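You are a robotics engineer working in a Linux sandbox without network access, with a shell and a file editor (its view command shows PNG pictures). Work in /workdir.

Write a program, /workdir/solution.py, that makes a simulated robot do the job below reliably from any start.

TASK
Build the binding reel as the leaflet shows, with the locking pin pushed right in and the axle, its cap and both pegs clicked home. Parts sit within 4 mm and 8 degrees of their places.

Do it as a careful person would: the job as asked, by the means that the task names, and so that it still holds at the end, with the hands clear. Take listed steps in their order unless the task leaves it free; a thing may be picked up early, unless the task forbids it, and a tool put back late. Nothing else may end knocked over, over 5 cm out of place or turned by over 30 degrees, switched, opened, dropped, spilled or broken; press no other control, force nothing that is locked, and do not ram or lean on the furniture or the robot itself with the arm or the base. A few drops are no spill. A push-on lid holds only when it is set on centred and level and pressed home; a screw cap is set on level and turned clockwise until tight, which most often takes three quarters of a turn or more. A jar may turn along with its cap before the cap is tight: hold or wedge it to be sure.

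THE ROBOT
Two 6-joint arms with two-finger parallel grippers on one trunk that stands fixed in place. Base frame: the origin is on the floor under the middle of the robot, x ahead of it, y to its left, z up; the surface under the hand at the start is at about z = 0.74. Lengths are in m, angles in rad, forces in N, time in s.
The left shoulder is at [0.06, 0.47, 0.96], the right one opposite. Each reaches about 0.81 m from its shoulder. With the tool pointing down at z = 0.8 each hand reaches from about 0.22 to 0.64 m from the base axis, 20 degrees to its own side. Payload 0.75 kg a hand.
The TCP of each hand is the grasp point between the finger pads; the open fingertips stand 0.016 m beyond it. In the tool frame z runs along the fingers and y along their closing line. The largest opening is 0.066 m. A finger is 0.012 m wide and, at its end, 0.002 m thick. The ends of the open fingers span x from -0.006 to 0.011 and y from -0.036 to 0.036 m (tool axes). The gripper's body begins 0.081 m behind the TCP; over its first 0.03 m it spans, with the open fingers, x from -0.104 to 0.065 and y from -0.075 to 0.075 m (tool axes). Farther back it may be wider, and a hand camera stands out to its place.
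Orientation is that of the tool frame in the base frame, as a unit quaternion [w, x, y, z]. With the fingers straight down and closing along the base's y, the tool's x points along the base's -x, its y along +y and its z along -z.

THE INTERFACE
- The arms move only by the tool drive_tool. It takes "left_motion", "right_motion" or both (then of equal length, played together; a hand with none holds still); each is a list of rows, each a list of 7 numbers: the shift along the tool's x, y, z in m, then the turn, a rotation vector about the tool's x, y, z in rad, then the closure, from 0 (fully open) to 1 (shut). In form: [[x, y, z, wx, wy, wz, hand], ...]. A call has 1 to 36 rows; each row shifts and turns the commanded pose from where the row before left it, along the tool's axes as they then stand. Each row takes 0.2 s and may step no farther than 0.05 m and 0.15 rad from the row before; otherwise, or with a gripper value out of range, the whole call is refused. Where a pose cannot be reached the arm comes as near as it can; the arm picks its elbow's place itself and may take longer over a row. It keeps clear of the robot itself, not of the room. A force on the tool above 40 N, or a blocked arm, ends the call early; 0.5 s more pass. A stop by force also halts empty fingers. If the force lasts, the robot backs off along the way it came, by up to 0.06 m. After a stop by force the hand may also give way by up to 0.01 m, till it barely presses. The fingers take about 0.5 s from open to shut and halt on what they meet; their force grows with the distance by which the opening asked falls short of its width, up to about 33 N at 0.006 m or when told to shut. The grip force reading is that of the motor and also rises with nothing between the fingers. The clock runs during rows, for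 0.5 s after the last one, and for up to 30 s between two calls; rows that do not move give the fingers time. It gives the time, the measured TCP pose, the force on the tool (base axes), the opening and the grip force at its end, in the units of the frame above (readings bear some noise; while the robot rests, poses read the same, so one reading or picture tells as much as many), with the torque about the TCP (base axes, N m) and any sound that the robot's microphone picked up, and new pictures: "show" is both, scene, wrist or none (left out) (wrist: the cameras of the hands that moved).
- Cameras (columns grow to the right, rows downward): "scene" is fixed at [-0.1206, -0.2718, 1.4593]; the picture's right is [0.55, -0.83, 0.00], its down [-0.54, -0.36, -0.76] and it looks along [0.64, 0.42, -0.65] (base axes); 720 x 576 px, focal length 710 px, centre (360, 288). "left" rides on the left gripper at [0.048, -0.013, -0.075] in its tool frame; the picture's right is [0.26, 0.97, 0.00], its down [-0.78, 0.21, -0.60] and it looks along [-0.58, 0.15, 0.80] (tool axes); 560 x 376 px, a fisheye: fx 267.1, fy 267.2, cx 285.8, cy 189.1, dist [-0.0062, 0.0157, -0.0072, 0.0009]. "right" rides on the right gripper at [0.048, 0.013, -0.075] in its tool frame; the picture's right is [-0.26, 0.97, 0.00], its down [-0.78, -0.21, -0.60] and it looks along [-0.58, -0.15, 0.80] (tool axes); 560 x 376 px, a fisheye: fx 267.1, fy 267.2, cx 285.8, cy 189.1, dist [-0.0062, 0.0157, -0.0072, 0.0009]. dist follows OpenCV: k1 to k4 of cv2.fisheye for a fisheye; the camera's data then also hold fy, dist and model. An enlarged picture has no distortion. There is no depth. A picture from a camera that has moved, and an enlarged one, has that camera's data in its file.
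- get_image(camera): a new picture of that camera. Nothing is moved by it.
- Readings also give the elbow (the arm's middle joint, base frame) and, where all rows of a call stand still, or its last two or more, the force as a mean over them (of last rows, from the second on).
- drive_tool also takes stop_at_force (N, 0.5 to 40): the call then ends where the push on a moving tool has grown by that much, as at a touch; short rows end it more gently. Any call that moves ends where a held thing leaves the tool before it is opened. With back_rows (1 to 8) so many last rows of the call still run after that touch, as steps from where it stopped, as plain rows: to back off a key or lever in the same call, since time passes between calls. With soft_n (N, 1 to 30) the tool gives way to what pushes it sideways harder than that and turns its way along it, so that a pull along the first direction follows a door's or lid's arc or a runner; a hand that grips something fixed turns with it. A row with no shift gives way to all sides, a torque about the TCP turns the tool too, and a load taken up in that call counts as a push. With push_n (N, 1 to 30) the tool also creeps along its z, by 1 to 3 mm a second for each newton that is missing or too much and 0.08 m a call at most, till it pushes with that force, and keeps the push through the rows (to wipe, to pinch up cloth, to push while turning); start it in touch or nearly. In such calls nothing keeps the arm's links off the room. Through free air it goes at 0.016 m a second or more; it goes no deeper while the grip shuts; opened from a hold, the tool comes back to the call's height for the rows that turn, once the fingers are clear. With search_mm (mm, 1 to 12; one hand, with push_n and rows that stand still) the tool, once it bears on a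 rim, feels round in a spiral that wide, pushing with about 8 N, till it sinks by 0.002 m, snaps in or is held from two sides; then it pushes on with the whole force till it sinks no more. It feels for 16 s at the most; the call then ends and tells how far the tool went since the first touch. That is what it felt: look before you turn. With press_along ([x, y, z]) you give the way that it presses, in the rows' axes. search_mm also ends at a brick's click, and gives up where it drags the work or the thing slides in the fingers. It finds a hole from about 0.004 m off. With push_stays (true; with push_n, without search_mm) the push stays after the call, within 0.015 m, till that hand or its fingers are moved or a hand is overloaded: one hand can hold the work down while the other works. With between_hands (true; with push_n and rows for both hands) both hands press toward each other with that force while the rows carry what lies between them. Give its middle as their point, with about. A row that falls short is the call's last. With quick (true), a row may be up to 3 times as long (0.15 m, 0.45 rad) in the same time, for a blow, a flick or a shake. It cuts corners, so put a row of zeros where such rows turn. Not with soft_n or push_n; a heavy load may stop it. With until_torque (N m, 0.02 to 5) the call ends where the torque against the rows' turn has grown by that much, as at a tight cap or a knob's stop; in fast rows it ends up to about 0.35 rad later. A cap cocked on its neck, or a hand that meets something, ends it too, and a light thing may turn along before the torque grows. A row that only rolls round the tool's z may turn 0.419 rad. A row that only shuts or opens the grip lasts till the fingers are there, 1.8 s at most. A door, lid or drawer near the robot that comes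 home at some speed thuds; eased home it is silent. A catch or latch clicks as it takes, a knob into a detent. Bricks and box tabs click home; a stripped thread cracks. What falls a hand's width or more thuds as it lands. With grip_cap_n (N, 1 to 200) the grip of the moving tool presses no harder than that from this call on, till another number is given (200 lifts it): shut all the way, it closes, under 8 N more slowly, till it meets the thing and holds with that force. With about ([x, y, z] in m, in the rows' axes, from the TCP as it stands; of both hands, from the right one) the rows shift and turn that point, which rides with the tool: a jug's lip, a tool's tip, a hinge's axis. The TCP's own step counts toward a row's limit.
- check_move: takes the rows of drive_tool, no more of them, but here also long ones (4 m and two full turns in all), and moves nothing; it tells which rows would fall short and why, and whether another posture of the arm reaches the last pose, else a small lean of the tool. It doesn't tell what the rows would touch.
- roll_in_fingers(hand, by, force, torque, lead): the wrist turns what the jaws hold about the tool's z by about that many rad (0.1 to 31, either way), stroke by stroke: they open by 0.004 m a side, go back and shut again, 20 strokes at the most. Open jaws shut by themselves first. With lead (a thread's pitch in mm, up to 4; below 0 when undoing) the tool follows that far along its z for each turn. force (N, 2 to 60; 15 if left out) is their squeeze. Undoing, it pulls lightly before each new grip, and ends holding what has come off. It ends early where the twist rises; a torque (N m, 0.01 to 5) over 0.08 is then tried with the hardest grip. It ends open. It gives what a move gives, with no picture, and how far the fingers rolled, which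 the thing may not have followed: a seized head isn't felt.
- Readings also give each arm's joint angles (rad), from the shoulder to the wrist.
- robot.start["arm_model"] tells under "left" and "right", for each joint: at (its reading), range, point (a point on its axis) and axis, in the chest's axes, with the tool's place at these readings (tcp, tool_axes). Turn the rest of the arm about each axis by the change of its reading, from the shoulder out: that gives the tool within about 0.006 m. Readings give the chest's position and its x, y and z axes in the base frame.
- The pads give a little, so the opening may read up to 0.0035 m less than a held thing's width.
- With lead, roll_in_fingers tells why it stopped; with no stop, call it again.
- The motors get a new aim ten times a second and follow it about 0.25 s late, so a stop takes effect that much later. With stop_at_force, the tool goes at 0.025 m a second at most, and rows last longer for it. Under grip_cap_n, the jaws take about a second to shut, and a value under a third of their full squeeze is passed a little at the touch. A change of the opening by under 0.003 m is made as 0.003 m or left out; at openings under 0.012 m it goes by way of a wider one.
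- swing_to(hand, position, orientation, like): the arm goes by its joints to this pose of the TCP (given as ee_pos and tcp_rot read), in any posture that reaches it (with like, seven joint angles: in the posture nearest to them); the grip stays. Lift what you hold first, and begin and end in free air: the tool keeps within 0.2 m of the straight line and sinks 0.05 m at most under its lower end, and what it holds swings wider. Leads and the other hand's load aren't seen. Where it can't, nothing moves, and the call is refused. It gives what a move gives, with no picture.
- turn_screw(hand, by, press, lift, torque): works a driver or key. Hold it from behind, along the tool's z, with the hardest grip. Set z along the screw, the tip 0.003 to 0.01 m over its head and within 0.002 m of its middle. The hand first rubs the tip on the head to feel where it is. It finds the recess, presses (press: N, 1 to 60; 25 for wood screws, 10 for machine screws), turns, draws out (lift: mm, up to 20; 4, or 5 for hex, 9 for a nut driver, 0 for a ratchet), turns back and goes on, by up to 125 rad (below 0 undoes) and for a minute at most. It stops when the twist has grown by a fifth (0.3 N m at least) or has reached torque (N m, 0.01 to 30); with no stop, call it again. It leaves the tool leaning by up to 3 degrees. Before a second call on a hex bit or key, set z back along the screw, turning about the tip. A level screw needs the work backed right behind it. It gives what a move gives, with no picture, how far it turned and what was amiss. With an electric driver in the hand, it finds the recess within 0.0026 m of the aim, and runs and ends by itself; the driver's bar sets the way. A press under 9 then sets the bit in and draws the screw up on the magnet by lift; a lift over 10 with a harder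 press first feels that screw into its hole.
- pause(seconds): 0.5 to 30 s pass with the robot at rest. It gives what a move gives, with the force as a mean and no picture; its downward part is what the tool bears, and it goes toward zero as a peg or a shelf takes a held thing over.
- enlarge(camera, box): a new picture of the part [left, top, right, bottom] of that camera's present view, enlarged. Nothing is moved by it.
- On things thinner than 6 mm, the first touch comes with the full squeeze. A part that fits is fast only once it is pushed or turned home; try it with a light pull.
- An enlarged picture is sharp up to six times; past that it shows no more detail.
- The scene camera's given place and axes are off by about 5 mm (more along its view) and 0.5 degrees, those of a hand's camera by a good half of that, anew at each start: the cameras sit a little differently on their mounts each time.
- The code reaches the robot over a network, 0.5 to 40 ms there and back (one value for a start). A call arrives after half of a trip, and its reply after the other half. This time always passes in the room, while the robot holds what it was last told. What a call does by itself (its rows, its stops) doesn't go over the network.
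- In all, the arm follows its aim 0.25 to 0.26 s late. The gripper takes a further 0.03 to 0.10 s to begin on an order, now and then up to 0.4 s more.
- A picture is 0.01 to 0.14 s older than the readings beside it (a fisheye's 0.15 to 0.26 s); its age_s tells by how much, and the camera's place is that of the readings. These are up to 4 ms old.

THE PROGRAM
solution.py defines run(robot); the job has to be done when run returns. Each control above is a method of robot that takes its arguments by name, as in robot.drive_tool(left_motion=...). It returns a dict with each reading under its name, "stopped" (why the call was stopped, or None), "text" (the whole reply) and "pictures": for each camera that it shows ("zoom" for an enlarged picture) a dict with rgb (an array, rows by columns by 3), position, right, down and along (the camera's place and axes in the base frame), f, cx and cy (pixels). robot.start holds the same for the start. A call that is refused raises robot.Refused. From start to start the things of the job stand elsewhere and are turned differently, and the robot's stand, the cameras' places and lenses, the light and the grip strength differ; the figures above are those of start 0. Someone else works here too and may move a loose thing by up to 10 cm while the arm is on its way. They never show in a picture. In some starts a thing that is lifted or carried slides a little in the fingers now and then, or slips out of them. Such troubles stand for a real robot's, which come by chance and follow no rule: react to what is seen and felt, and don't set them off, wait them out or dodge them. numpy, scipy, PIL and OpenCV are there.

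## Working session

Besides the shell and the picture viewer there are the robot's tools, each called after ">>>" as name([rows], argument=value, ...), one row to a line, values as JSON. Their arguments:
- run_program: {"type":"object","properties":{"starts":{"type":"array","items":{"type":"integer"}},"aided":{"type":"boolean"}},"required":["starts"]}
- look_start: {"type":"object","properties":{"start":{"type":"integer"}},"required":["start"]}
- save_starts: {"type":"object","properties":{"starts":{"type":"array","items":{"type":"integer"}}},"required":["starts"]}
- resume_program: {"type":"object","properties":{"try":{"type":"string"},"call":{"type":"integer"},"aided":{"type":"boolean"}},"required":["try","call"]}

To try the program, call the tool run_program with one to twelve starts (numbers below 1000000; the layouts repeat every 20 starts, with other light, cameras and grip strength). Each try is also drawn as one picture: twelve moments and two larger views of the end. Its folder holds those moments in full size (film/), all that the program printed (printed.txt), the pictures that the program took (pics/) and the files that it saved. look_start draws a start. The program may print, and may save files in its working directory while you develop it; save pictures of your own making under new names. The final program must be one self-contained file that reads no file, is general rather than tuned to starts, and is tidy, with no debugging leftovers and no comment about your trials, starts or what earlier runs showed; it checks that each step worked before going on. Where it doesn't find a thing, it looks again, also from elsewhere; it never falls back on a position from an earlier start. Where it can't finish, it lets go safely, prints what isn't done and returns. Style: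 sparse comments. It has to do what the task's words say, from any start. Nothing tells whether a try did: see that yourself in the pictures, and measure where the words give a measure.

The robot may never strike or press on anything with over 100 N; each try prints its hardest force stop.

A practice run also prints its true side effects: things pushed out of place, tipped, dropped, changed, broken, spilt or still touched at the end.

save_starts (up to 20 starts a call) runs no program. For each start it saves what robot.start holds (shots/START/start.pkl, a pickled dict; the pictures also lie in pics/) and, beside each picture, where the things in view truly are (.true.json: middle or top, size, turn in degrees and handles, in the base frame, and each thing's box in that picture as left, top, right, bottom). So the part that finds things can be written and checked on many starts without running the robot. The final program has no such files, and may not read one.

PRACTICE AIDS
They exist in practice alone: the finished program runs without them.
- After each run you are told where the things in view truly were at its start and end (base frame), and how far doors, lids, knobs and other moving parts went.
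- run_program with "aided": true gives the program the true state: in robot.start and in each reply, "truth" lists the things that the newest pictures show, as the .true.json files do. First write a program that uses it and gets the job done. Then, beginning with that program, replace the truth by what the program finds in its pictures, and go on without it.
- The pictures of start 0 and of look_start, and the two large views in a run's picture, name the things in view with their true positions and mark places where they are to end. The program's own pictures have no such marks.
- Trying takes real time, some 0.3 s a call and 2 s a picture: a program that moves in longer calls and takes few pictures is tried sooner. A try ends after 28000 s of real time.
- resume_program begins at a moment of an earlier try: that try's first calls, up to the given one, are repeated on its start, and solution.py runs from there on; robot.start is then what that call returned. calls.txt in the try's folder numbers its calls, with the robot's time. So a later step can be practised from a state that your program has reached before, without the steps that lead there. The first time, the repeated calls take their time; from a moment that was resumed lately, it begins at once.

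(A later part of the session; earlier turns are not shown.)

```bash
cd /workdir; cat src/plan.py src/parts.py
```

```text
ROBOT = "left", "right", "left arm", "right arm"
STAND = [Shape().block((0, 0.165), span(y, 0.15), (0.7, 0.845), BLACK) for y in (-0.6, -0.3, 0, 0.3, 0.6)] \
    + [Shape().rod((0.8, 0.98), 0.1, BLACK, centre=shoulder(hand)[:2]) for hand in SIDE]


def leaflet_foot(world):
    """The leaflet stands behind the trays; nothing is to go beyond this x."""
    return np.mean([world.pose(name)[0, 3] for name in OWNER]) + 0.18


class Room:
    """How freely one hand, with what it holds, can be placed among the other things."""

    def __init__(self, world, hand, gap=None, skip=(), load=None):
        self.world, self.hand = world, hand
        bodies = world.bodies()
        held = [name for name in bodies if world.parent.get(name) == hand]
        gap = world.gap[hand] if gap is None else gap
        self.points = np.vstack([hand_shape(2 * round(gap * 500)).skin] + ([] if load is None else [load])
                                + [at(world.local[name], SHAPES[name].skin) for name in held if name not in skip])
        self.things = [(shape, inv(T), at(T, shape.middle)) for name, (shape, T) in bodies.items()
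                       if name not in (hand, hand + " arm", *held, *skip)]
        self.things += [(shape, np.eye(4), shape.middle) for shape in STAND]
        self.leaflet = leaflet_foot(world)

    def clearance(self, q, far=0.03, behind=np.inf):
        T, joints, _ = chain(self.hand, q + self.world.offsets[self.hand])
        points = at(T @ self.world.local[self.hand], self.points[self.points[:, 2] < behind])
        forearm = np.linspace(joints[2], joints[3], 8)
        before = np.maximum(self.leaflet + 0.4 * (points[:, 2] - TABLE) - points[:, 0], points[:, 2] - 1.02)
        least = min(far, points[:, 2].min() - TABLE, np.maximum(before, np.abs(points[:, 1] - 0.2) - 0.3).min())
        for shape, back, middle in self.things:
            near = points[((points - middle) ** 2).sum(1) < (shape.radius + least) ** 2]
            if len(near) and least > 0:
                least = min(least, shape.clearance(at(back, near), least).min())
            if np.linalg.norm(forearm - middle, axis=1).min() < shape.radius + 0.08:
                least = min(least, shape.clearance(at(back, forearm), 0.08).min() - 0.045)
        return least

    def ease(self, T):
        """From 0 at the arm's limits to 1 well within them; None out of reach."""
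        q = self.world.joints_for(self.hand, T, 0.004)
        if q is None:
            return None, -1.0
        true = q + self.world.offsets[self.hand]
        stretch = UPPER + FORE - np.linalg.norm(chain(self.hand, true)[1][3] - shoulder(self.hand))
        return q, min(stretch / 0.06, (true - LOW).min() / 0.5, (HIGH - true).min() / 0.5, 1.0)

    def rate(self, poses, wanted=0.012):
        """How good a run of poses is: above 0 if all are within reach and touch nothing."""
        joints, ease = zip(*map(self.ease, poses))
        if min(ease) < 0:
            return -1.0
        free = min(self.clearance(q, wanted) for q in joints) / wanted
        return np.sqrt(min(ease) * free) if free > 0 else free / 10

    def route(self, goal):
        """Joint angles that lead to the goal, in an arc round what stands in the way; None if there is no way."""
        start, t, rng = self.world.q[self.hand], np.linspace(0, 1, 21)[1:, None], np.random.default_rng(0)
        wanted = np.minimum(np.minimum(self.clearance(start) * 0.7 + t * 0.1,
                                       self.clearance(goal) * 0.7 + (1 - t) * 0.1), 0.025)[:, 0]
        up, order = -np.eye(6)[1], rng.permutation(len(t) - 1)
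        arcs = [(lift * up, lift * up, late) for lift, late in ((0, 0), (0.15, 0), (0.3, 0), (0.3, 0.2), (0.5, 0.2))]
        arcs += [(*(rng.uniform(0, 0.7, (2, 1)) * up + rng.normal(size=(2, 6)) * wide), rng.uniform(0, 0.6))
                 for wide in np.linspace(0.05, 0.5, 150)]
        for leave, arrive, late in arcs:
            path = (start + np.clip((t - 0.5) * (1 + late) + 0.5, 0, 1) * (goal - start)
                    + np.abs(np.sin(np.pi * t)) ** 0.8 * (leave + t * (arrive - leave)))
            true = path[:-1] + self.world.offsets[self.hand]
            if (true > LOW).all() and (true < HIGH).all() and all(self.clearance(path[i]) >= wanted[i] for i in order):
                return list(path)
        return None


Grasp = namedtuple("Grasp", "pose width")


def grasps(point, straight, toward, closing, tilts, depth, width):
    """Grasps that pinch `point` that deep behind the fingertips, at each tilt and either way round."""
    return [Grasp(aim(point, np.cos(t) * straight + np.sin(t) * toward, k * closing) @ pose(Z * depth - TIP), width)
            for t in np.radians(tilts) for k in (1, -1)]


ANY_SPIN = np.radians(np.arange(-180, 180, 10))
# In the part's frame: how it is best taken, how else if it lies awkwardly, and how it may be turned about its z.
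Hold = namedtuple("Hold", "grasps spare spins")
PEG_HOLD = Hold(grasps((0, 0, 0.033), -Z, X, Y, (25, 40), 0.006, 0.014),
                grasps((0, 0, 0.033), -Z, X, Y, (52,), 0.003, 0.014)
                + grasps((0, 0, 0.018), X, Z, Y, (0, 30), 0.003, 0.014), ANY_SPIN)
HOLDS = {
    "post": Hold(grasps((0, 0, 0.07), -Z, Y, X, (15, 25, 35), 0.01, 0.024),
                 grasps((0, 0, 0.08), -Z, Y, X, (-50, -25, 50), 0.005, 0.024)
                 + grasps((0, 0, 0.08), -Z, X, Y, (-50, -25, 25, 50), 0.003, 0.04)
                 + grasps((0, 0, 0.04), Z, Y, X, (-75, 75), 0.005, 0.024)
                 + grasps((0, 0, 0.04), Z, X, Y, (-75, 75), 0.003, 0.04), [0]),
    "pin": Hold(grasps((0, 0, 0.042), X, -Z, Y, (28, 35), 0.004, 0.008),
                grasps((0, 0, 0.045), X, -Z, Y, (15,), 0.003, 0.008)
                + grasps((0, 0, 0.076), X, -Z, Y, (0, 30), 0.004, 0.018)
                + grasps((0, 0, 0.025), X, Z, Y, (15,), 0.0025, 0.008), ANY_SPIN),
    "axle": Hold(grasps((0, 0, 0.064), X, -Z, Y, (0, 15, 30), 0.008, 0.01),
                 grasps((0, 0, 0.058), X, -Z, Y, (0, 20), 0.0035, 0.01)
                 + grasps((0, 0, 0.035), X, Z, Y, (15,), 0.0035, 0.01), ANY_SPIN),
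    "spacer": Hold(grasps((0, 0, 0), X, -Z, Y, (0, 20, 40), 0.003, 0.026),
                   grasps((0, 0, 0.001), X, -Z, Y, (55,), 0.003, 0.026)
                   + grasps((0, 0, 0.003), X, -Z, Y, (90,), 0.003, 0.026), ANY_SPIN),
    "plain disc": Hold(grasps((-0.033, 0, 0), X, Y, Z, (0,), 0, 0.008), [], ANY_SPIN),
    "roll": Hold(grasps((-0.025, 0, 0), X, Y, Z, (0,), 0, 0.032), [], ANY_SPIN),
    "crank disc": Hold(grasps((-0.041, 0, 0), X, Y, Z, (0,), 0, 0.008), [], ANY_SPIN),
    "cap": Hold(grasps((0, 0, 0.01), X, -Z, Y, (0, 20, 40), 0.003, 0.027),
                grasps((0, 0, 0.011), X, -Z, Y, (55, 90), 0.003, 0.027)
                + grasps((0, 0, 0.006), X, Z, Y, (60, 90), 0.003, 0.027), ANY_SPIN),
    "first peg": PEG_HOLD,
    "second peg": PEG_HOLD,
    "bar": Hold(grasps((-0.028, 0, 0.007), -Z, X, Y, (25, 33, 40), 0.003, 0.022),
                grasps((0, 0, 0.007), -Z, X, Y, (0, 25), 0.003, 0.022)
                + grasps((0.01, 0, 0.006), Y, X, Z, (0, 180), 0.004, 0.012), [0, np.pi]),
}
OWNER = {"red tray": "left", "green tray": "right"}
# How far short of their seats the fingers must let go of parts, and how far from the axle wheels are pushed.
SHORT = {"pin": 0.035, "roll": 0.02}
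WHEELS = {"spacer": 0.011, "plain disc": 0.014, "roll": 0.019, "crank disc": 0.014}


def best(options):
    """The (score, choice) pair with the highest score."""
    return max(options, key=lambda pair: pair[0])


def standoff(name, grasp):
    """How far back from a grasp the fingertips are well clear of the part."""
    return max(TIP[2] - at(inv(grasp), SHAPES[name].corners)[:, 2].min() + 0.025, 0.045)


def plan_place(world, hand, name, grasp):
    """The best turn of a part about its axis for putting it in with this grasp: (score, place on the base)."""
    part, room = PARTS[name], Room(world, hand, grasp.width + 0.008, skip=(name, *ROBOT))
    places = [part.place @ spun(spin) for spin in HOLDS[name].spins]
    return best((room.rate([world.pose("base") @ place @ along(d) @ grasp.pose
                            for d in (SHORT.get(name, 0), part.stroke + 0.02)], 0.02), place) for place in places)


def compatible(held, taken):
    """Whether one hand can take a part with one grasp while the other holds it with another."""
    giver, taker = hand_shape(round(held.width * 1000) + 6), hand_shape(round(taken.width * 1000) + 14)
    for out, back in ((0, 0), (0.012, 0), (0, 0.012), (0.03, 0), (0, 0.03)):
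        T = along(out) @ inv(held.pose) @ taken.pose @ along(-back)
        if min(giver.clearance(at(T, taker.skin), 0.004).min(), taker.clearance(at(inv(T), giver.skin), 0.004).min()) < 0.003:
            return False
    return True


class Choices:
    """The ways to take a part, from where it lies or out of the other hand."""

    def __init__(self, world, name):
        self.world, self.name, self.hold, self.rated = world, name, HOLDS[name], {}
        self.grasps = self.hold.grasps + self.hold.spare

    def turned(self, i, step=1):
        spins = self.hold.spins
        return [Grasp(spun(spin) @ self.grasps[i].pose, self.grasps[i].width) for spin in spins[::step if len(spins) > 2 else 1]]

    def direct(self, hand, i):
        if (hand, i) not in self.rated:
            self.rated[hand, i] = plan_place(self.world, hand, self.name, self.grasps[i])[0]
        return self.rated[hand, i]

    def worth(self, hand, i):
        """How well the part goes in from this grasp, if need be by way of the other hand."""
        if self.direct(hand, i) > 0.05:
            return self.direct(hand, i)
        for j in sorted(range(len(self.grasps)), key=lambda j: -self.direct(OTHER[hand], j)):
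            if any(compatible(self.grasps[i], taken) for taken in self.turned(j, 3)):
                return 0.03 * max(self.direct(OTHER[hand], j), 0.02)
        return 0

    def pick(self):
        """The hand and grasp that suit both taking the part and putting it in: (score, (hand, grasp))."""
        world, options = self.world, [(0, None)]
        for i, (_, width) in enumerate(self.grasps):
            if i == len(self.hold.grasps) and best(options)[0] > 0.1:
                break
            for hand in SIDE:
                room = Room(world, hand, width + 0.016, skip=(self.name, *ROBOT))
                poses = [(world.pose(self.name) @ grasp.pose, grasp) for grasp in self.turned(i)]
                score, grasp = best([(0, None)] + [
                    (room.rate([T, T @ along(-0.04), raised(T, 0.05)], 0.008) * (2 - T[2, 2]) / 3, grasp)
                    for T, grasp in poses if T[2, 2] < -0.4])
                score *= 1.3 if hand == OWNER[PARTS[self.name].tray] else 1
                if score > best(options)[0]:
                    options.append((score * self.worth(hand, i), (hand, grasp)))
        return best(options)

    def hand_over(self):
        """Where the hand that has the part offers it, and the other hand's grasp: (score, (pose, grasp))."""
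        world, giver, options = self.world, self.world.parent[self.name], [(0, None)]
        taker, held = OTHER[giver], Grasp(inv(world.local[self.name]), world.gap[giver])
        rooms = {hand: Room(world, hand, skip=(self.name, *ROBOT)) for hand in SIDE}
        offers = [(rooms[giver].rate([T], 0.03), T) for point in ((0.37, 0, 0.92), (0.37, 0.05, 1.0))
                  for _, T in leanings(point, (0.3, -SIDE[giver], -0.6), (0, 0.45, 0.9))]
        for i in sorted(range(len(self.grasps)), key=lambda i: -self.worth(taker, i)):
            for grasp in self.turned(i, 3):
                if 0.6 * self.worth(taker, i) > best(options)[0] and compatible(held, grasp):
                    reaches = [(score, T, T @ inv(held.pose) @ grasp.pose) for score, T in offers if score > 0.4]
                    options += [(self.worth(taker, i) * score * rooms[taker].rate([N, N @ along(-0.06)], 0.03), (T, grasp))
                                for score, T, N in reaches if (N[1, 2] - T[1, 2]) * SIDE[giver] > 0.7]
        return best(options)


def leanings(point, way, leans):
    """Tool poses with the fingertips on a point, leaning from that way by these angles, to all sides."""
    return [(lean, aim(point, way, (0.6, 0.8, 0.01)) @ spun(turn) @ pose(R=rot(X * lean)) @ spun(roll) @ pose(-TIP))
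            for lean in leans for turn in np.linspace(0, 2 * np.pi, 12 if lean else 1, endpoint=False)
            for roll in np.arange(8) * np.pi / 4]


def in_view(world, hand, T, target):
    """From 0 to 1, how near the middle of the hand's picture the target lies."""
    return np.clip(unit(at(inv(T @ world.local[hand + " camera"]), target))[2] / 0.8, 0, 1)


def plan_push(world, name, seat):
    """The hand, and its pose in the part's frame, for pushing a part to its seat: (score, (hand, pose))."""
    top, options = SHAPES[name].solids[0 if name == "crank disc" else -1].points[:, 2].max(), []
    points = [(0, 0, top)] if name not in WHEELS else spatial(WHEELS[name] * 1j ** np.arange(1, 4), top)
    for hand in SIDE:
        room = Room(world, hand, 0, skip=(name, *ROBOT))
        for point in points:
            for lean, G in leanings(point, -Z, (0, 0.3, 0.55, 0.8)):
                score = room.rate([seat @ along(d) @ G for d in (0, 0.03 + SHORT.get(name, 0))])
                options.append((score * np.cos(lean) ** 2 * (1 - 0.5 * abs(G[2, 1])), (hand, G)))
    return best(options)


def plan_hold_down(world, hand, target):
    """The pose of shut fingertips on the deck that keeps clear of the work at the target: (score, pose)."""
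    room, B, options = Room(world, hand, 0, skip=["base"]), world.pose("base"), []
    for x, y in ((0.1, 0.055), (0.1, -0.055), (0.05, 0.055), (0.05, -0.04), (-0.01, 0.06), (-0.1, -0.055)):
        for lean, T in leanings(at(B, (x, y, DECK)), -Z, (0, 0.3, 0.55)):
            q, ease = room.ease(T)
            if ease > 0:
                free = room.clearance(q, 0.04, -0.015) / 0.04
                options.append((ease ** 0.3 * free * np.cos(lean) * (3 + in_view(world, hand, T, target)), T))
    return best(options or [(-1, None)])


def plan_view(world, hand, target, distance, shapes, want=None, keep=0.025):
    """The way to where a hand's camera best sees these things near the target point, or None.

    `want` rates the line of sight.
    """
    room, bodies, mount, options = Room(world, hand), world.bodies(), world.local[hand + " camera"], []
    gaze = rot(Y * 0.2)
    for rise in np.radians([12, 25, 40, 55, 70, 88]):
        for turn in np.linspace(0, 2 * np.pi, int(20 * np.cos(rise)) + 1, endpoint=False):
            sight = rot(Z * turn) @ rot(Y * rise) @ X
            for far in (distance, 1.3 * distance, 1.7 * distance):
                poses = [aim(target - far * sight, sight, np.cross(Z, sight)) @ spun(roll) @ pose(R=gaze)
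                         @ pose(-mount[:3, 3]) for roll in np.arange(-3, 3) * np.pi / 3]
                score, q = best((ease - 0.05 * np.abs(q - world.q[hand]).sum(), q) if ease > 0 else (-9, q)
                                for q, ease in map(room.ease, poses))
                if score > -9:
                    options.append(((want(sight) if want else 1) * distance / far * np.clip(score + 0.8, 0.1, 1), q))
    chosen = 0, None
    for score, q in sorted(options, key=lambda pair: -pair[0]):
        if score <= chosen[0]:
            break
        if room.clearance(q, keep + 0.001) > keep:
            eye = (world.tool(hand, q) @ mount)[:3, 3]
            shown = min(share_in_sight(bodies, name, eye, target, (hand, hand + " arm")) for name in shapes) if shapes else 1
            if score * shown > chosen[0] and (path := room.route(q)):
                chosen = score * shown, path
    return chosen[1]


def share_in_sight(bodies, name, eye, target, skip):
    """How much of a thing's edges near the target the other things leave in sight."""
    shape, T = bodies[name]
    points = at(T, shape.edges(at(inv(T), eye), 0.004)[0])
    points = points[np.argsort(np.linalg.norm(points - target, axis=1))[:120]]
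    depth, free = np.linalg.norm(points - eye, axis=1), np.ones(len(points), bool)
    for other, (shape, T) in bodies.items():
        if other != name and other not in skip:
            free &= shape.first_hit(at(inv(T), eye), unit(points - eye) @ T[:3, :3])[0] > depth - 0.002
    return free.mean()


TABLE, TRAY, DECK = 0.74, 0.748, 0.022
SOCKET = np.array([-0.08, 0.022, DECK])
PEG_HOLES = np.array([[-0.05, -0.062, DECK], [0.002, -0.062, DECK]])
PIN_HEIGHT, AXLE_HEIGHT = 0.015, 0.1
TIP = np.array([0.0037, 0.0, 0.0164])


def span(middle, half):
    return middle - half, middle + half


def base_shape():
    x, y, _ = SOCKET
    s = Shape().box(span(0, 0.13), span(0, 0.085), (0.002, DECK), WALNUT, foot=0.4)
    s.box(span(x, 0.0237), span(y, 0.0317), (DECK, 0.0517), WALNUT, foot=0.3, sides=0.6)
    s.frame(span(x, 0.0124), span(y, 0.0205), 0.0517, hole=True)
    for k in (1, -1):
        s.bore((x, y + k * 0.0317, DECK + PIN_HEIGHT), Y, 0.005, 0.4)
    for hole in PEG_HOLES:
        s.bore(hole, Z, 0.0042)
    return s


def post_shape():
    s = Shape().box(span(0, 0.0119), span(0, 0.0199), (0, 0.12), WOOD)
    s.bore((0, 0.0199, PIN_HEIGHT), Y, 0.0048).bore((0, -0.0199, PIN_HEIGHT), Y, 0.0048)
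    return s.bore((0.0122, 0, AXLE_HEIGHT), X, 0.013).bore((0.0122, 0, AXLE_HEIGHT), X, 0.0054, 0.6)


def wheel(radius, half, colour, bevel, mouth):
    s = Shape().rod(span(0, half), radius, colour, (bevel, bevel))
    return s.bore(Z * half, Z, mouth).bore(-Z * half, Z, mouth)


def peg_shape():
    s = Shape().rod((0.012, 0.042), 0.007, WOOD).rod((0, 0.012), 0.004, WOOD, (0.0015, 0), (1, 0))
    return s.rod((0.042, 0.056), 0.004, WOOD, (0, 0.0015), (0, 1))


def bar_shape():
    s = Shape().box(span(0, 0.0379), span(0, 0.0108), (0, 0.0119), WALNUT, foot=0.5)
    return s.bore((0.026, 0, 0.0119), Z, 0.0046).bore((-0.026, 0, 0.0119), Z, 0.0046)


def tray_shape(colour, cradles):
    s = Shape(0.0008).block(span(0, 0.145), span(0, 0.12), (0, 0.008), colour)
    for k in (1, -1):
        s.block(span(k * 0.1475, 0.0025), span(0, 0.125), (0, 0.009), WOOD)
        s.block(span(0, 0.15), span(k * 0.1225, 0.0025), (0, 0.009), WOOD)
    for x, y, dx, dy, top in np.array(cradles) / 1000:
        s.block(span(x, dx), span(y, dy), (0.008, top), WOOD)
    s.frame(span(0, 0.15), span(0, 0.125), 0.009, 0.5).frame(span(0, 0.15), span(0, 0.125), 0, 0.3)
    return s.frame(span(0, 0.145), span(0, 0.12), 0.009)


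def crank_shape():
    return wheel(0.055, 0.004, YELLOW, 0.0015, 0.007).block(span(0.036, 0.008), span(0, 0.008), (0.004, 0.03), WOOD)


SHAPES = {
    # The cradles' blocks: middle, half size and top, in mm.
    "red tray": tray_shape(PINK, [
        (85, 70, 29, 21, 28), (100, -20, 10, 10, 24), (100, -80, 10, 10, 24), (-96, 75, 7, 12, 13),
        (-33, 68.5, 4, 2.5, 17), (-33, 81.5, 4, 2.5, 17), (-54.5, -4, 4, 4, 26), (-35.5, -4, 4, 4, 26),
        (-54.5, -70, 4, 4, 26), (-35.5, -70, 4, 4, 26)]),
    "green tray": tray_shape(GREEN, [
        (-70, 52, 16, 7, 13), (-70, 52, 6, 14, 13.5), (-70, -29, 16, 8, 13.5), (-70, -30, 6, 16, 13.5),
        (75, 81, 20, 10, 30), (75, 81, 30, 4, 14), (75, 14, 15, 22, 23), (75, 14, 26, 15, 14),
        (75, -54, 20, 10, 30), (75, -54, 30, 4, 14)]),
    "base": base_shape(),
    "post": post_shape(),
    "pin": Shape().rod((0, 0.066), 0.004, BRASS, (0.0015, 0), (1, 0)).rod((0.066, 0.086), 0.009, RED, (0, 0.002)),
    "axle": Shape().rod((0, 0.104), 0.005, ANY, (0.0015, 0.0015)).rod((0.016, 0.0205), 0.008, ANY),
    "spacer": wheel(0.013, 0.008, BLACK, 0.0008, 0.007),
    "plain disc": wheel(0.055, 0.004, TEAL, 0.0015, 0.007),
    "roll": wheel(0.0377, 0.016, RED, 0, 0.013),
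    "crank disc": crank_shape(),
    "cap": Shape(0.00025).rod((0, 0.018), 0.0137, RED, (0.0007, 0.0007)).bore((0, 0, 0), Z, 0.0067)
                         .rod((0.018, 0.0198), 0.0073, RED, ends=(0, 0.5)),
    "first peg": peg_shape(),
    "second peg": peg_shape(),
    "bar": bar_shape(),
}
KNUCKLE = ((-21, -30), (20, -30), (25, -35), (27.5, -42), (26.5, -49), (21, -56), (18, -81), (-21, -81), (-27, -44))


@lru_cache(256)
def hand_shape(gap_mm):
    s = Shape()
    for k in (1, -1):
        def spot(x, y, z):
            return TIP[0] + x / 1000, k * (gap_mm / 2 + y + 0.1 * (16.4 - z)) / 1000, z / 1000
        s.hull([spot(x, y, 16.4) for x in (-4.8, 4.8) for y in (0.2, 1.2)]
               + [spot(x, y, -30) for x, y in ((-21, 0.2), (19.7, 0.2), (-15, 17.6), (14, 17.6))], BLACK)
        s.hull([spot(x * narrow, y, z) for x, z in KNUCKLE for y, narrow in ((0.2, 1), (19, 0.72))], BLACK)
        s.path([spot(-21.6, 0, -30), spot(-5, 0, 16.4), spot(5, 0, 16.4), spot(20, 0, -30)])
        s.path([spot(4.4, 0, -30), spot(-1.35, 0, -1.25), spot(-11.6, 0, -30)], hole=True)
    s.block(span(0, 0.033), span(0, 0.076), (-0.11, -0.081), BLACK)
    s.block((0.033, 0.065), span(0, 0.036), (-0.105, -0.07), BLACK)
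    s.block((-0.113, -0.033), span(0, 0.026), (-0.147, -0.085), BLACK)
    return s.block(span(0, 0.033), span(0, 0.033), (-0.225, -0.11), BLACK)


def arm_shape(hand, q):
    root, _, elbow, wrist = chain(hand, q)[1][:4]
    return Shape().beam(root, elbow, 0.045).beam(elbow, wrist, 0.035)


def lying(x, y, z, heading):
    """A round part with its z level at that heading and its x pointing down."""
    return flat(x, y, z, np.radians(heading)) @ pose(R=rot(Y * np.pi / 2))


def on_axle(height):
    return lying(SOCKET[0] + 0.012 + height, SOCKET[1], DECK + AXLE_HEIGHT, 0)


# Each part goes in along its -z: where it waits, its place on the base, and how far from that it first engages.
Part = namedtuple("Part", "tray cradle host place stroke")
PARTS = {
    "post": Part("red tray", flat(0.085, 0.07, 0.008, -np.pi / 2), "base", pose(SOCKET), 0.03),
    "pin": Part("red tray", lying(-0.019, 0.075, 0.017, 180), "base",
                lying(SOCKET[0], SOCKET[1] + 0.034, DECK + PIN_HEIGHT, -90), 0.066),
    "axle": Part("red tray", lying(-0.045, 0.024, 0.025, -90), "post", on_axle(-0.016), 0.016),
    "spacer": Part("green tray", lying(-0.07, 0.052, 0.021, -90), "axle", on_axle(0.0143), 0.0817),
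    "plain disc": Part("green tray", lying(0.075, 0.081, 0.063, -90), "axle", on_axle(0.0263), 0.0657),
    "roll": Part("green tray", lying(0.075, 0.014, 0.046, -90), "axle", on_axle(0.0463), 0.0577),
    "crank disc": Part("green tray", lying(0.075, -0.054, 0.063, -90), "axle", on_axle(0.0663), 0.0257),
    "cap": Part("green tray", lying(-0.07, -0.02, 0.022, -90), "axle", on_axle(0.0715), 0.0165),
    "first peg": Part("red tray", pose((0.1, -0.02, 0.008)), "base", pose(PEG_HOLES[0] - 0.012 * Z), 0.012),
    "second peg": Part("red tray", pose((0.1, -0.08, 0.008)), "base", pose(PEG_HOLES[1] - 0.012 * Z), 0.012),
    "bar": Part("red tray", None, "base", pose(PEG_HOLES.mean(0) + 0.03 * Z), 0.014),
}
```

```bash
cd /workdir; cat src/world.py src/eyes.py src/find.py exp/dev.py
```

```text
class World:
    """Kalman filter over a tree of frames (hands, cameras, things) and the offsets of the arms' joints."""

    WOBBLE = doubt(0.8, 0.25)

    def __init__(self, start):
        self.q = {hand: read_joints(start, hand) for hand in SIDE}
        self.gap = {hand: start[hand + "_finger_gap"] for hand in SIDE}
        self.offsets = {hand: np.zeros(6) for hand in SIDE}
        self.local, self.parent, self.slot, self.clicks = {}, {}, {}, 0
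        self.P = np.zeros((0, 0))
        for hand in SIDE:
            self.reset(hand + " joints", np.diag([0.018, 0.015, 0.015, 0.035, 0.04, 0.06]) ** 2)
            self.put(hand, None, np.eye(4), self.WOBBLE)

    def reset(self, name, cov):
        if name not in self.slot:
            self.slot[name] = slice(len(self.P), len(self.P) + 6)
            self.P = np.pad(self.P, (0, 6))
        i = self.slot[name]
        self.P[i] = self.P[:, i] = 0
        self.P[i, i] = cov

    def put(self, name, parent, T, cov):
        self.local[name], self.parent[name] = T, parent
        self.reset(name, cov)

    def loosen(self, name, cov):
        self.P[self.slot[name], self.slot[name]] += cov

    def play(self, name):
        """The covariance of a small move that a thing can make unnoticed, where it now is."""
        parent, T = self.parent[name], self.local[name]
        if parent in SIDE:
            return carried(doubt((1.2, 0.15, 1.2), (0.5, 2.5, 0.5)), inv(T) @ pose(TIP))
        if name not in PARTS:
            return doubt((1.5, 1.5, 0.02), (0.02, 0.02, 0.6))
        if parent != PARTS[name].host:
            return carried(doubt((1.5, 1.5, 0.3), (0.7, 0.7, 2)), pose(R=T[:3, :3].T))
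        if name == "post":
            return carried(doubt(0.2, (0.6, 1.2, 0.4)), along(PIN_HEIGHT))
        return doubt((0.2, 0.2, 0.2 if name == "axle" else 1.5), (0.7, 0.7, 0.1))

    def shake(self, *names):
        for name in names:
            self.loosen(name, self.play(name))

    def read(self, reply):
        """Take in new readings. What the joint offsets don't explain of a hand's place changes as it moves."""
        self.clicks += "snap" in reply["text"] or "click" in reply["text"]
        for hand in SIDE:
            q, i = read_joints(reply, hand), self.slot[hand]
            keep = np.exp(-max(np.linalg.norm(q - self.q[hand]) - 0.003, 0) / 0.8)
            self.P[i] *= keep
            self.P[:, i] *= keep
            self.loosen(hand, (1 - keep ** 2) * self.WOBBLE)
            self.local[hand] = stepped(np.eye(4), keep * step_of(np.eye(4), self.local[hand]))
            self.q[hand], self.gap[hand] = q, reply[hand + "_finger_gap"]

    def tool(self, hand, q):
        return fk(hand, q + self.offsets[hand]) @ self.local[hand]

    def joints_for(self, hand, T, margin=0.0):
        q = ik(hand, T @ inv(self.local[hand]), margin)
        return None if q is None else q - self.offsets[hand]

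    def pose(self, name):
        if name in SIDE:
            return self.tool(name, self.q[name])
        return np.eye(4) if name is None else self.pose(self.parent[name]) @ self.local[name]

    def bodies(self):
        found = {name: (shape, self.pose(name)) for name, shape in SHAPES.items() if name in self.local}
        for hand in SIDE:
            found[hand] = hand_shape(round(self.gap[hand] * 1000)), self.pose(hand)
            found[hand + " arm"] = arm_shape(hand, self.q[hand] + self.offsets[hand]), np.eye(4)
        return found

    def family(self, name):
        """A thing and all that it carries."""
        return [name] + [member for child, parent in self.parent.items() if parent == name for member in self.family(child)]

    def slope(self, name):
        """How the frame shifts and turns, in its own axes, with each of the filter's states."""
        if name is None:
            return np.zeros((6, len(self.P)))
        J = adjoint(inv(self.local[name])) @ self.slope(self.parent[name])
        J[:, self.slot[name]] = np.eye(6)
        if name in SIDE:
            back = np.kron(np.eye(2), self.pose(name)[:3, :3].T)
            J[:, self.slot[name + " joints"]] = back @ jacobian(name, self.q[name] + self.offsets[name])
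        return J

    def relation(self, a, b):
        M = inv(self.pose(a)) @ self.pose(b)
        return M, self.slope(b) - adjoint(inv(M)) @ self.slope(a)

    def between(self, a, b):
        """The pose of b in the frame of a, and its covariance in the axes of b."""
        M, J = self.relation(a, b)
        return M, J @ self.P @ J.T

    def attach(self, name, parent):
        (M, J), i = self.relation(parent, name), self.slot[name]
        self.P[i] = J @ self.P
        self.P[:, i] = self.P @ J.T
        self.local[name], self.parent[name] = M, parent

    def observe(self, a, b, seen):
        local, offsets, x = dict(self.local), dict(self.offsets), np.zeros(len(self.P))
        soften = np.linalg.inv(np.eye(6) + seen.info @ doubt(0.08, 0.06))
        info, pull = soften @ seen.info, soften @ seen.pull
        for _ in range(3):
            M, J = self.relation(a, b)
            gain = self.P @ J.T @ np.linalg.inv(np.eye(6) + info @ J @ self.P @ J.T)
            x = gain @ (pull + info @ (J @ x - step_of(seen.pose, M)))
            self.local = {name: stepped(T, x[self.slot[name]]) for name, T in local.items()}
            self.offsets = {hand: offsets[hand] + x[self.slot[hand + " joints"]] for hand in SIDE}
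        self.P -= gain @ info @ J @ self.P
        self.P = (self.P + self.P.T) / 2


def white_of(rgb):
    """The camera's colour cast, from the pixels that are nearly grey."""
    rgb = np.asarray(rgb, float)[::3, ::3, :3].reshape(-1, 3)
    value = rgb.max(1)
    white = np.median(rgb[(value - rgb.min(1) < 0.2 * value) & (value > 90) & (value < 245)], 0)
    return white / white.mean()


class Eyes:
    """Takes pictures and tells the world's filter where the things in them are."""

    def __init__(self, robot, world):
        self.robot, self.world, self.lens, self.white = robot, world, {}, {}
        for camera, data in robot.start["pictures"].items():
            self.white[camera] = white_of(data["rgb"])
            pic = self.lens[camera] = Picture(data, self.white[camera])
            if camera in SIDE:
                mount = inv(read_pose(robot.start, camera)) @ pic.pose
                world.put(camera + " camera", camera, mount, doubt((3, 3, 5), 0.35))
            else:
                world.put("scene camera", None, pic.pose, doubt((4, 4, 7), 0.4))

    def shoot(self, camera, spots=()):
        """The whole view, and an enlarged picture of each ball (centre, radius) that is in it."""
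        self.world.read(self.robot.pause(seconds=0.5))
        lens, view = self.lens[camera], inv(self.world.pose(camera + " camera"))
        shots = [self.robot.get_image(camera=camera)["pictures"][camera]]
        for centre, radius in spots:
            c = at(view, centre)
            px, half = lens.project(c), max(radius / np.linalg.norm(c) * lens.f[0], 45)
            if c[2] > 0 and lens.shows(px, 10) and half < 190:
                px = np.clip(px, half, np.maximum(lens.size - half, half))
                box = np.clip(np.r_[px - half, px + half], 0, np.tile(lens.size, 2))
                shots.append(self.robot.enlarge(camera=camera, box=[int(b) for b in box])["pictures"]["zoom"])
        return [Picture(data, self.white[camera]) for data in shots]

    def match(self, camera, pics, name, looser=0):
        view = inv(self.world.pose(camera + " camera"))
        bodies = {other: (shape, view @ T) for other, (shape, T) in self.world.bodies().items()}
        M, cov = self.world.between(camera + " camera", name)
        shape = bodies.pop(name)[0]
        return fit(pics, shape, M, 2 * cov + doubt(0.5, 0.2) + looser, list(bodies.values()))

    def measure(self, camera, pics, name):
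        """Refine where a thing is; tells whether it was seen. A poor match is tried again with more leeway."""
        seen, leeway = self.match(camera, pics, name), 0
        if seen is None or seen.support < 40 * seen.share:
            return False
        for wider in (3, 8):
            if seen.share < 0.72 - 0.02 * wider:
                play = wider ** 2 * (self.world.play(name) if name in SHAPES else doubt(1.5, 0.2))
                other = self.match(camera, pics, name, play)
                if other and other.share > max(seen.share + 0.13, 0.6) and other.support > 1.15 * seen.support:
                    seen, leeway = other, play
        good = seen.share > (0.58 if name == "base" else 0.42) and seen.support > 25
        if good:
            self.world.loosen(name if name in SHAPES else name + " camera", leeway)
            self.world.observe(camera + " camera", name, seen)
        return good

    def look(self, camera, names, spots=()):
        pics = self.shoot(camera, spots)
        return {name for name in names if self.measure(camera, pics, name)}

    def find(self, camera, name, middle, reach, least, spots=(), again=False):
        """Search the view for a thing that lies loose; tells whether a match of at least that share was found."""
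        world, pics, options = self.world, self.shoot(camera, spots), []
        view = inv(world.pose(camera + " camera"))
        others = {other: (shape, view @ T) for other, (shape, T) in world.bodies().items()}
        load = {member: inv(others[name][1]) @ others.pop(member)[1] for member in world.family(name)[::-1]}
        for score, T in likely_poses(world, camera, pics[0], name, middle, reach):
            around = [*others.values(), *[(SHAPES[member], view @ T @ load[member]) for member in load if member != name]]
            leeway = doubt((8, 8, 10), 3) if name in SUPPORTS else carried(doubt(4, 7), pose(SHAPES[name].middle))
            seen = fit(pics, SHAPES[name], view @ T, leeway, around)
            if seen and seen.share > least and seen.support > 30 and score > 0.5:
                options.append((score * seen.share ** 3, T, seen))
        if options:
            _, T, seen = max(options, key=lambda option: option[0])
            off = step_of(world.between(camera + " camera", name)[0], seen.pose)
            if again and off @ np.linalg.solve(world.between(camera + " camera", name)[1] + doubt(1, 1), off) < 25:
                world.shake(name)
            elif name in SUPPORTS:
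                world.put(name, None, level(T), doubt((30, 30, 0.3), (0.1, 0.1, 10)))
            else:
                world.put(name, None, T, carried(doubt((30, 30, 5), 10), pose(SHAPES[name].middle, T[:3, :3].T)))
            world.observe(camera + " camera", name, seen)
        return bool(options)

    def calibrate(self, hand):
        """Find how the hand's camera sits from the outlines of its open fingers."""
        return self.look(hand, [hand], [(at(self.world.pose(hand), (0.004, 0, 0)), 0.055)])


# The directions, in a thing's own frame, that may point down when it lies loose.
RESTS = {"post": (-Z, X, -X, Y, -Y), "pin": (X - 0.076 * Z,), "axle": (X + 0.036 * Z,), "spacer": (X, -Z),
         "plain disc": (X, -Z), "roll": (X, -Z), "crank disc": (X, -Z, Z - 0.31 * X), "cap": (X, Z, -Z),
         "first peg": (X, -Z), "second peg": (X, -Z), "bar": (-Z, Y)}
SUPPORTS = "base", "red tray", "green tray"
TABLE_MIDDLE, TABLE_HALF = np.array([0.46, 0.2]), np.array([0.3, 0.66])


def resting_poses(name):
    """Ways in which a thing can lie on a level support with its middle over the origin."""
    shape, poses = SHAPES[name], []
    for down in RESTS.get(name, [-Z]):
        T = inv(aim(shape.middle, -down, X if abs(down[1]) > 0.5 else Y))
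        T = raised(T, -at(T, shape.corners)[:, 2].min())
        alike = shape.tubes and abs(down[2]) == 1 and down[0] == 0 and name != "crank disc"
        poses += [spun(yaw) @ T for yaw in np.linspace(0, 2 * np.pi, 1 if alike else 48, endpoint=False)]
    return poses


def support_height(bodies, point):
    tops = [bodies[name][1][2, 3] + (DECK if name == "base" else TRAY - TABLE) for name in SUPPORTS
            if name in bodies and (abs(at(inv(bodies[name][1]), point)[:2]) < SHAPES[name].corners[:, :2].max(0)).all()]
    return max(tops, default=TABLE)


def edge_field(image, faint):
    """Edge strengths from 0 to 1 as complex numbers whose angles are twice those of the edges."""
    g = (cv2.Scharr(image, -1, 1, 0) + 1j * cv2.Scharr(image, -1, 0, 1)) / 16
    g = (np.atleast_3d(g) ** 2).sum(2)
    return g / (np.abs(g) + faint ** 2)


def top_view(pic, camera, grid, colours, others):
    """The picture laid on a level grid, as planes of evidence for these colours and for edges."""
    eye, local = camera[:3, 3], at(inv(camera), grid)
    pixel = np.linalg.norm(local, axis=2).min() / pic.f[0]
    pic = pic.reduced(max(int(np.linalg.norm(grid[0, 1] - grid[0, 0]) / pixel), 1))
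    px = pic.project(local)
    rgb, coarse = pic.sample(pic.rgb, px), grid[::3, ::3]
    rays, hidden = unit(coarse - eye).reshape(-1, 3), False
    for name, (shape, T) in others.items():
        far, colour = shape.first_hit(at(inv(T), eye), rays @ T[:3, :3])
        hidden |= np.isfinite(far) & ((colour == WOOD) | (name not in SUPPORTS))
    hidden = cv2.resize(hidden.reshape(coarse.shape[:2]).astype(np.float32), grid.shape[1::-1])
    edges = edge_field(np.log(rgb + 25), 0.12)
    planes = [looks_like(rgb, colour) for colour in colours] + [edges.real, edges.imag]
    return np.float32(planes * ((1 - hidden) * pic.shows(px, 1) * (local[..., 2] > 0)))


def stencil(solids, T, eye, centre, cell, half, colours):
    """What the planes of a top view would show round `centre` with these (colour, corners) at pose T."""
    paint = np.zeros((2 * half + 1,) * 2, np.uint8)
    for colour, corners in sorted(solids, key=lambda solid: at(T, solid[1])[:, 2].max()):
        rays = at(T, corners) - eye
        spots = (eye + rays * (centre[2] - eye[2]) / rays[:, 2:] - centre)[:, 1::-1] / cell + half
        cv2.fillConvexPoly(paint, cv2.convexHull(np.round(spots * 8).astype(np.int32)), colour + 1, shift=3)
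    body = np.float32(paint > 0)
    ring, edges = cv2.dilate(body, np.ones((7, 7))) - body, edge_field(cv2.blur(body, (3, 3)), 0.4)
    planes = [(inside - ring * inside.sum() / (ring.sum() + 1)) / body.sum()
              for inside in (np.float32(paint == colour + 1) for colour in colours)]
    return np.float32(planes + [part / np.abs(edges).sum() for part in (edges.real, edges.imag)])


def likely_poses(world, camera, pic, name, middle, reach, count=8):
    """Where a thing, with all that it carries, may lie within that reach of a point, by matching its silhouette."""
    shape, view, tile = SHAPES[name], world.pose(camera + " camera"), 56
    others, eye = world.bodies(), view[:3, 3]
    solids = [(solid.colour, at(inv(world.pose(name)) @ others[member][1], solid.points))
              for member in world.family(name) for solid in SHAPES[member].solids]
    others = {other: body for other, body in others.items() if other not in world.family(name)}
    colours = list({colour for colour, _ in solids} - {ANY})
    cell = max(shape.radius / 24, 0.001)
    half, poses, found = int(shape.radius / cell * 1.5) + 8, resting_poses(name), []
    counts, size = np.ceil(np.multiply(reach, 2) / cell / tile).astype(int), tile + 2 * half
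    x, y = (m + (np.arange(n * tile + 2 * half) - half - n * tile / 2) * cell for m, n in zip(middle, counts))
    height = TABLE + (shape.middle[2] if name in SUPPORTS else 0.02)
    grid = np.dstack([*np.meshgrid(x, y, indexing="ij"), np.full((len(x), len(y)), height)])
    planes = top_view(pic, view, grid, colours, others)
    for i, j in np.ndindex(*counts):
        patch = planes[:, i * tile:i * tile + size, j * tile:j * tile + size]
        if np.abs(patch[:len(colours) or 2]).sum() < 40:
            continue
        centre, spectrum = grid[i * tile + size // 2, j * tile + size // 2], fft.rfft2(patch, (160, 160))
        floor = support_height(others, centre) if name in PARTS else TABLE
        for T in poses:
            lift = floor + at(T, shape.middle)[2] - height
            T = pose(centre + (centre - eye) * lift / (height - eye[2]) - Z * at(T, shape.middle)[2]) @ T
            wanted = fft.rfft2(stencil(solids, T, eye, centre, cell, half, colours), (160, 160))
            _, score, _, spot = cv2.minMaxLoc(fft.irfft2((spectrum * wanted.conj()).sum(0))[:tile, :tile])
            shift = (np.array(spot[::-1]) - tile // 2) * cell * (1 + lift / (height - eye[2]))
            found.append((score, pose(np.r_[shift, 0]) @ T))
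    kept = []
    for score, T in sorted(found, key=lambda pair: -pair[0]):
        if len(kept) < count and all(np.linalg.norm(at(T, shape.middle) - at(other, shape.middle)) > shape.radius / 3
                                     or np.linalg.norm(apart(T, other)[3:]) > 0.45 for _, other in kept):
            kept.append((score, T))
    return kept


import pickle, time, os
np.set_printoptions(suppress=True, precision=2, linewidth=200)
say, TRACE = print, open("trace.txt", "w", buffering=1)
def print(*a, **k): say(*a, **k, file=TRACE)
T0 = time.time()
MM = np.array([1e3] * 3 + [57.3] * 3)
TRUE = {"reel base": "base", "reel post": "post", "locking pin": "pin", "binding roll": "roll", "guide bar": "bar",
        "reel axle": "axle", "axle cap": "cap", "guide peg": "peg", "green parts tray": "green tray", "red parts tray": "red tray"}


class Spy:
    """Development wrapper: counts calls and keeps replies."""
    def __init__(self, robot, n=0):
        self.r, self.n, self.start, self.Refused, self.truth, self.log = robot, n, robot.start, robot.Refused, {}, []
        self.note(robot.start)

    def note(self, reply):
        for t in reply.get("truth") or []:
            self.truth[TRUE.get(t["name"], t["name"])] = dict(t, n=self.n)
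        if "t" in reply:
            self.last = reply

    def __getattr__(self, name):
        if name.startswith("__"): raise AttributeError(name)
        def call(**kw):
            self.n += 1
            reply = getattr(self.r, name)(**kw)
            self.note(reply)
            self.log.append((self.n, name, kw, {k: v for k, v in reply.items() if k != "pictures"}))
            odd = [l for l in reply["text"].split("\n") if not l.startswith(("t:", "left_e", "right_e", "left_mean", "right_mean", "left_tcp", "right_tcp", "left_con", "right_con", "left_mom", "right_mom", "left_fin", "right_fin", "left_grip_f", "right_grip_f", "left_joint", "right_joint", "chest", "left joints", "right joints", "stops so far"))] if "t" in reply else []
            if odd: print("   #%d" % self.n, name, odd, reply["stopped"] or "")
            return reply
        return call

    def __getstate__(self):
        return {}


def true_flat(spy, name):
    t = spy.truth[name]
    yaw = np.radians(t["yaw"])
    if "tray" in name: yaw = wrap(2 * (yaw + np.pi / 2)) / 2
    return flat(t["centre"][0], t["centre"][1], TABLE, yaw)


def overlay(pic, items, others=()):
    im = np.ascontiguousarray(np.clip(pic.rgb, 0, 255).astype(np.uint8)[..., ::-1])
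    for k, (shape, M) in enumerate(items):
        e = visible_edges(pic, shape, M, [o for j, o in enumerate(items) if j != k] + list(others), 4.0)
        if len(e["p"]):
            o, s = edge_peaks(pic, e, 3, 1)
            for p, oo, ss in zip(e["px"], o[:, 0], s[:, 0]):
                x, y = np.round(p).astype(int)
                im[y:y + 2, x:x + 2] = (0, 255, 0) if abs(oo) < 1.5 and ss > .15 else (255, 0, 255)
    return im


_match, _look, _shoot, _find, _mount, _slide, _survey, _init = Eyes.match, Eyes.look, Eyes.shoot, Eyes.find, Job.mount, Job.slide_base, Job.survey, Job.__init__
def match(self, camera, pics, name, *a, **k):
    M = self.world.between(camera + " camera", name)[0]
    f = _match(self, camera, pics, name, *a, **k)
    d = step_of(M, f.pose) * MM if f else 0
    self.notes.append(f"{name} {f.share:.2f}/{f.support:.0f} {np.linalg.norm(d[:3]):.1f}mm {np.linalg.norm(d[3:]):.1f}d" if f else name + " -")
    return f
def small(w): return dict(w.__dict__, P=w.P.astype(np.float32))
def shoot(self, camera, *a, **k):
    self.notes = []
    pics = _shoot(self, camera, *a, **k)
    os.makedirs("looks", exist_ok=True)
    jpg = lambda p: cv2.imencode(".jpg", np.clip(p.rgb, 0, 255).round().astype(np.uint8)[..., ::-1], [cv2.IMWRITE_JPEG_QUALITY, 97, cv2.IMWRITE_JPEG_SAMPLING_FACTOR, cv2.IMWRITE_JPEG_SAMPLING_FACTOR_444])[1]
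    pickle.dump((camera, self.world.__dict__, [dict(p.__dict__, rgb=jpg(p), tone=None) for p in pics]), open("looks/%04d.pkl" % self.robot.n, "wb"))
    return pics
def look(self, camera, *a, **k):
    seen = _look(self, camera, *a, **k)
    print(f" #{self.robot.n} {camera[0]}:", "; ".join(self.notes))
    pickle.dump(small(self.world), open("looks/%04d.after" % self.robot.n, "wb"))
    return seen
def find(self, camera, name, *a, **k):
    global fit
    _fit, shares = fit, []
    def fit(*a, **k):
        f = _fit(*a, **k); shares.append(f"{f.share:.2f}/{f.support:.0f}" if f else "-"); return f
    try: seen = _find(self, camera, name, *a, **k)
    finally: fit = _fit
    t = self.robot.truth.get("peg" if "peg" in name else name)
    print(f" #{self.robot.n} find {camera[0]} {name} {seen}", *shares, "err", t and (np.array(t["centre"]) - at(self.world.pose(name), SHAPES[name].middle)) * 1000)
    pickle.dump(small(self.world), open("looks/%04d.after" % self.robot.n, "wb"))
    return seen
def stamp(job, tag):
    print(f"== {tag} call {job.robot.n} t {job.robot.last['t']} real {time.time() - T0:.0f} cpu {time.process_time():.0f}")
def mount(self, name):
    try: _mount(self, name)
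    finally: truly(self, name); stamp(self, name)
def slide(self):
    _slide(self); stamp(self, "slid")
def survey(self):
    _survey(self); stamp(self, "survey")
def init(self, robot):
    _init(self, Spy(robot)); JOBS.append(self)
JOBS = []
Eyes.match, Eyes.look, Eyes.shoot, Eyes.find, Job.mount, Job.slide_base, Job.survey, Job.__init__ = match, look, shoot, find, mount, slide, survey, init


def truly(job, name):
    spy = job.robot
    if "base" not in spy.truth: return
    B = true_flat(spy, "base")
    t = spy.truth.get("peg" if "peg" in name else name)
    if t: print("  TRUE", name, "age", spy.n - t["n"], (at(inv(B), t["centre"]) - at(PARTS[name].place, SHAPES[name].middle)) * 1000, "tilt", t["tilt"], "base", spy.truth["base"]["centre"], spy.truth["base"]["yaw"])


_run = run
def run(robot):
    import traceback
    try: _run(robot)
    except BaseException:
        print(traceback.format_exc()); say("FAILED", traceback.format_exc().split("\n")[-2])
    pickle.dump(JOBS[0].robot.log, open("log.pkl", "wb"))
    stamp(JOBS[0], "end")
```

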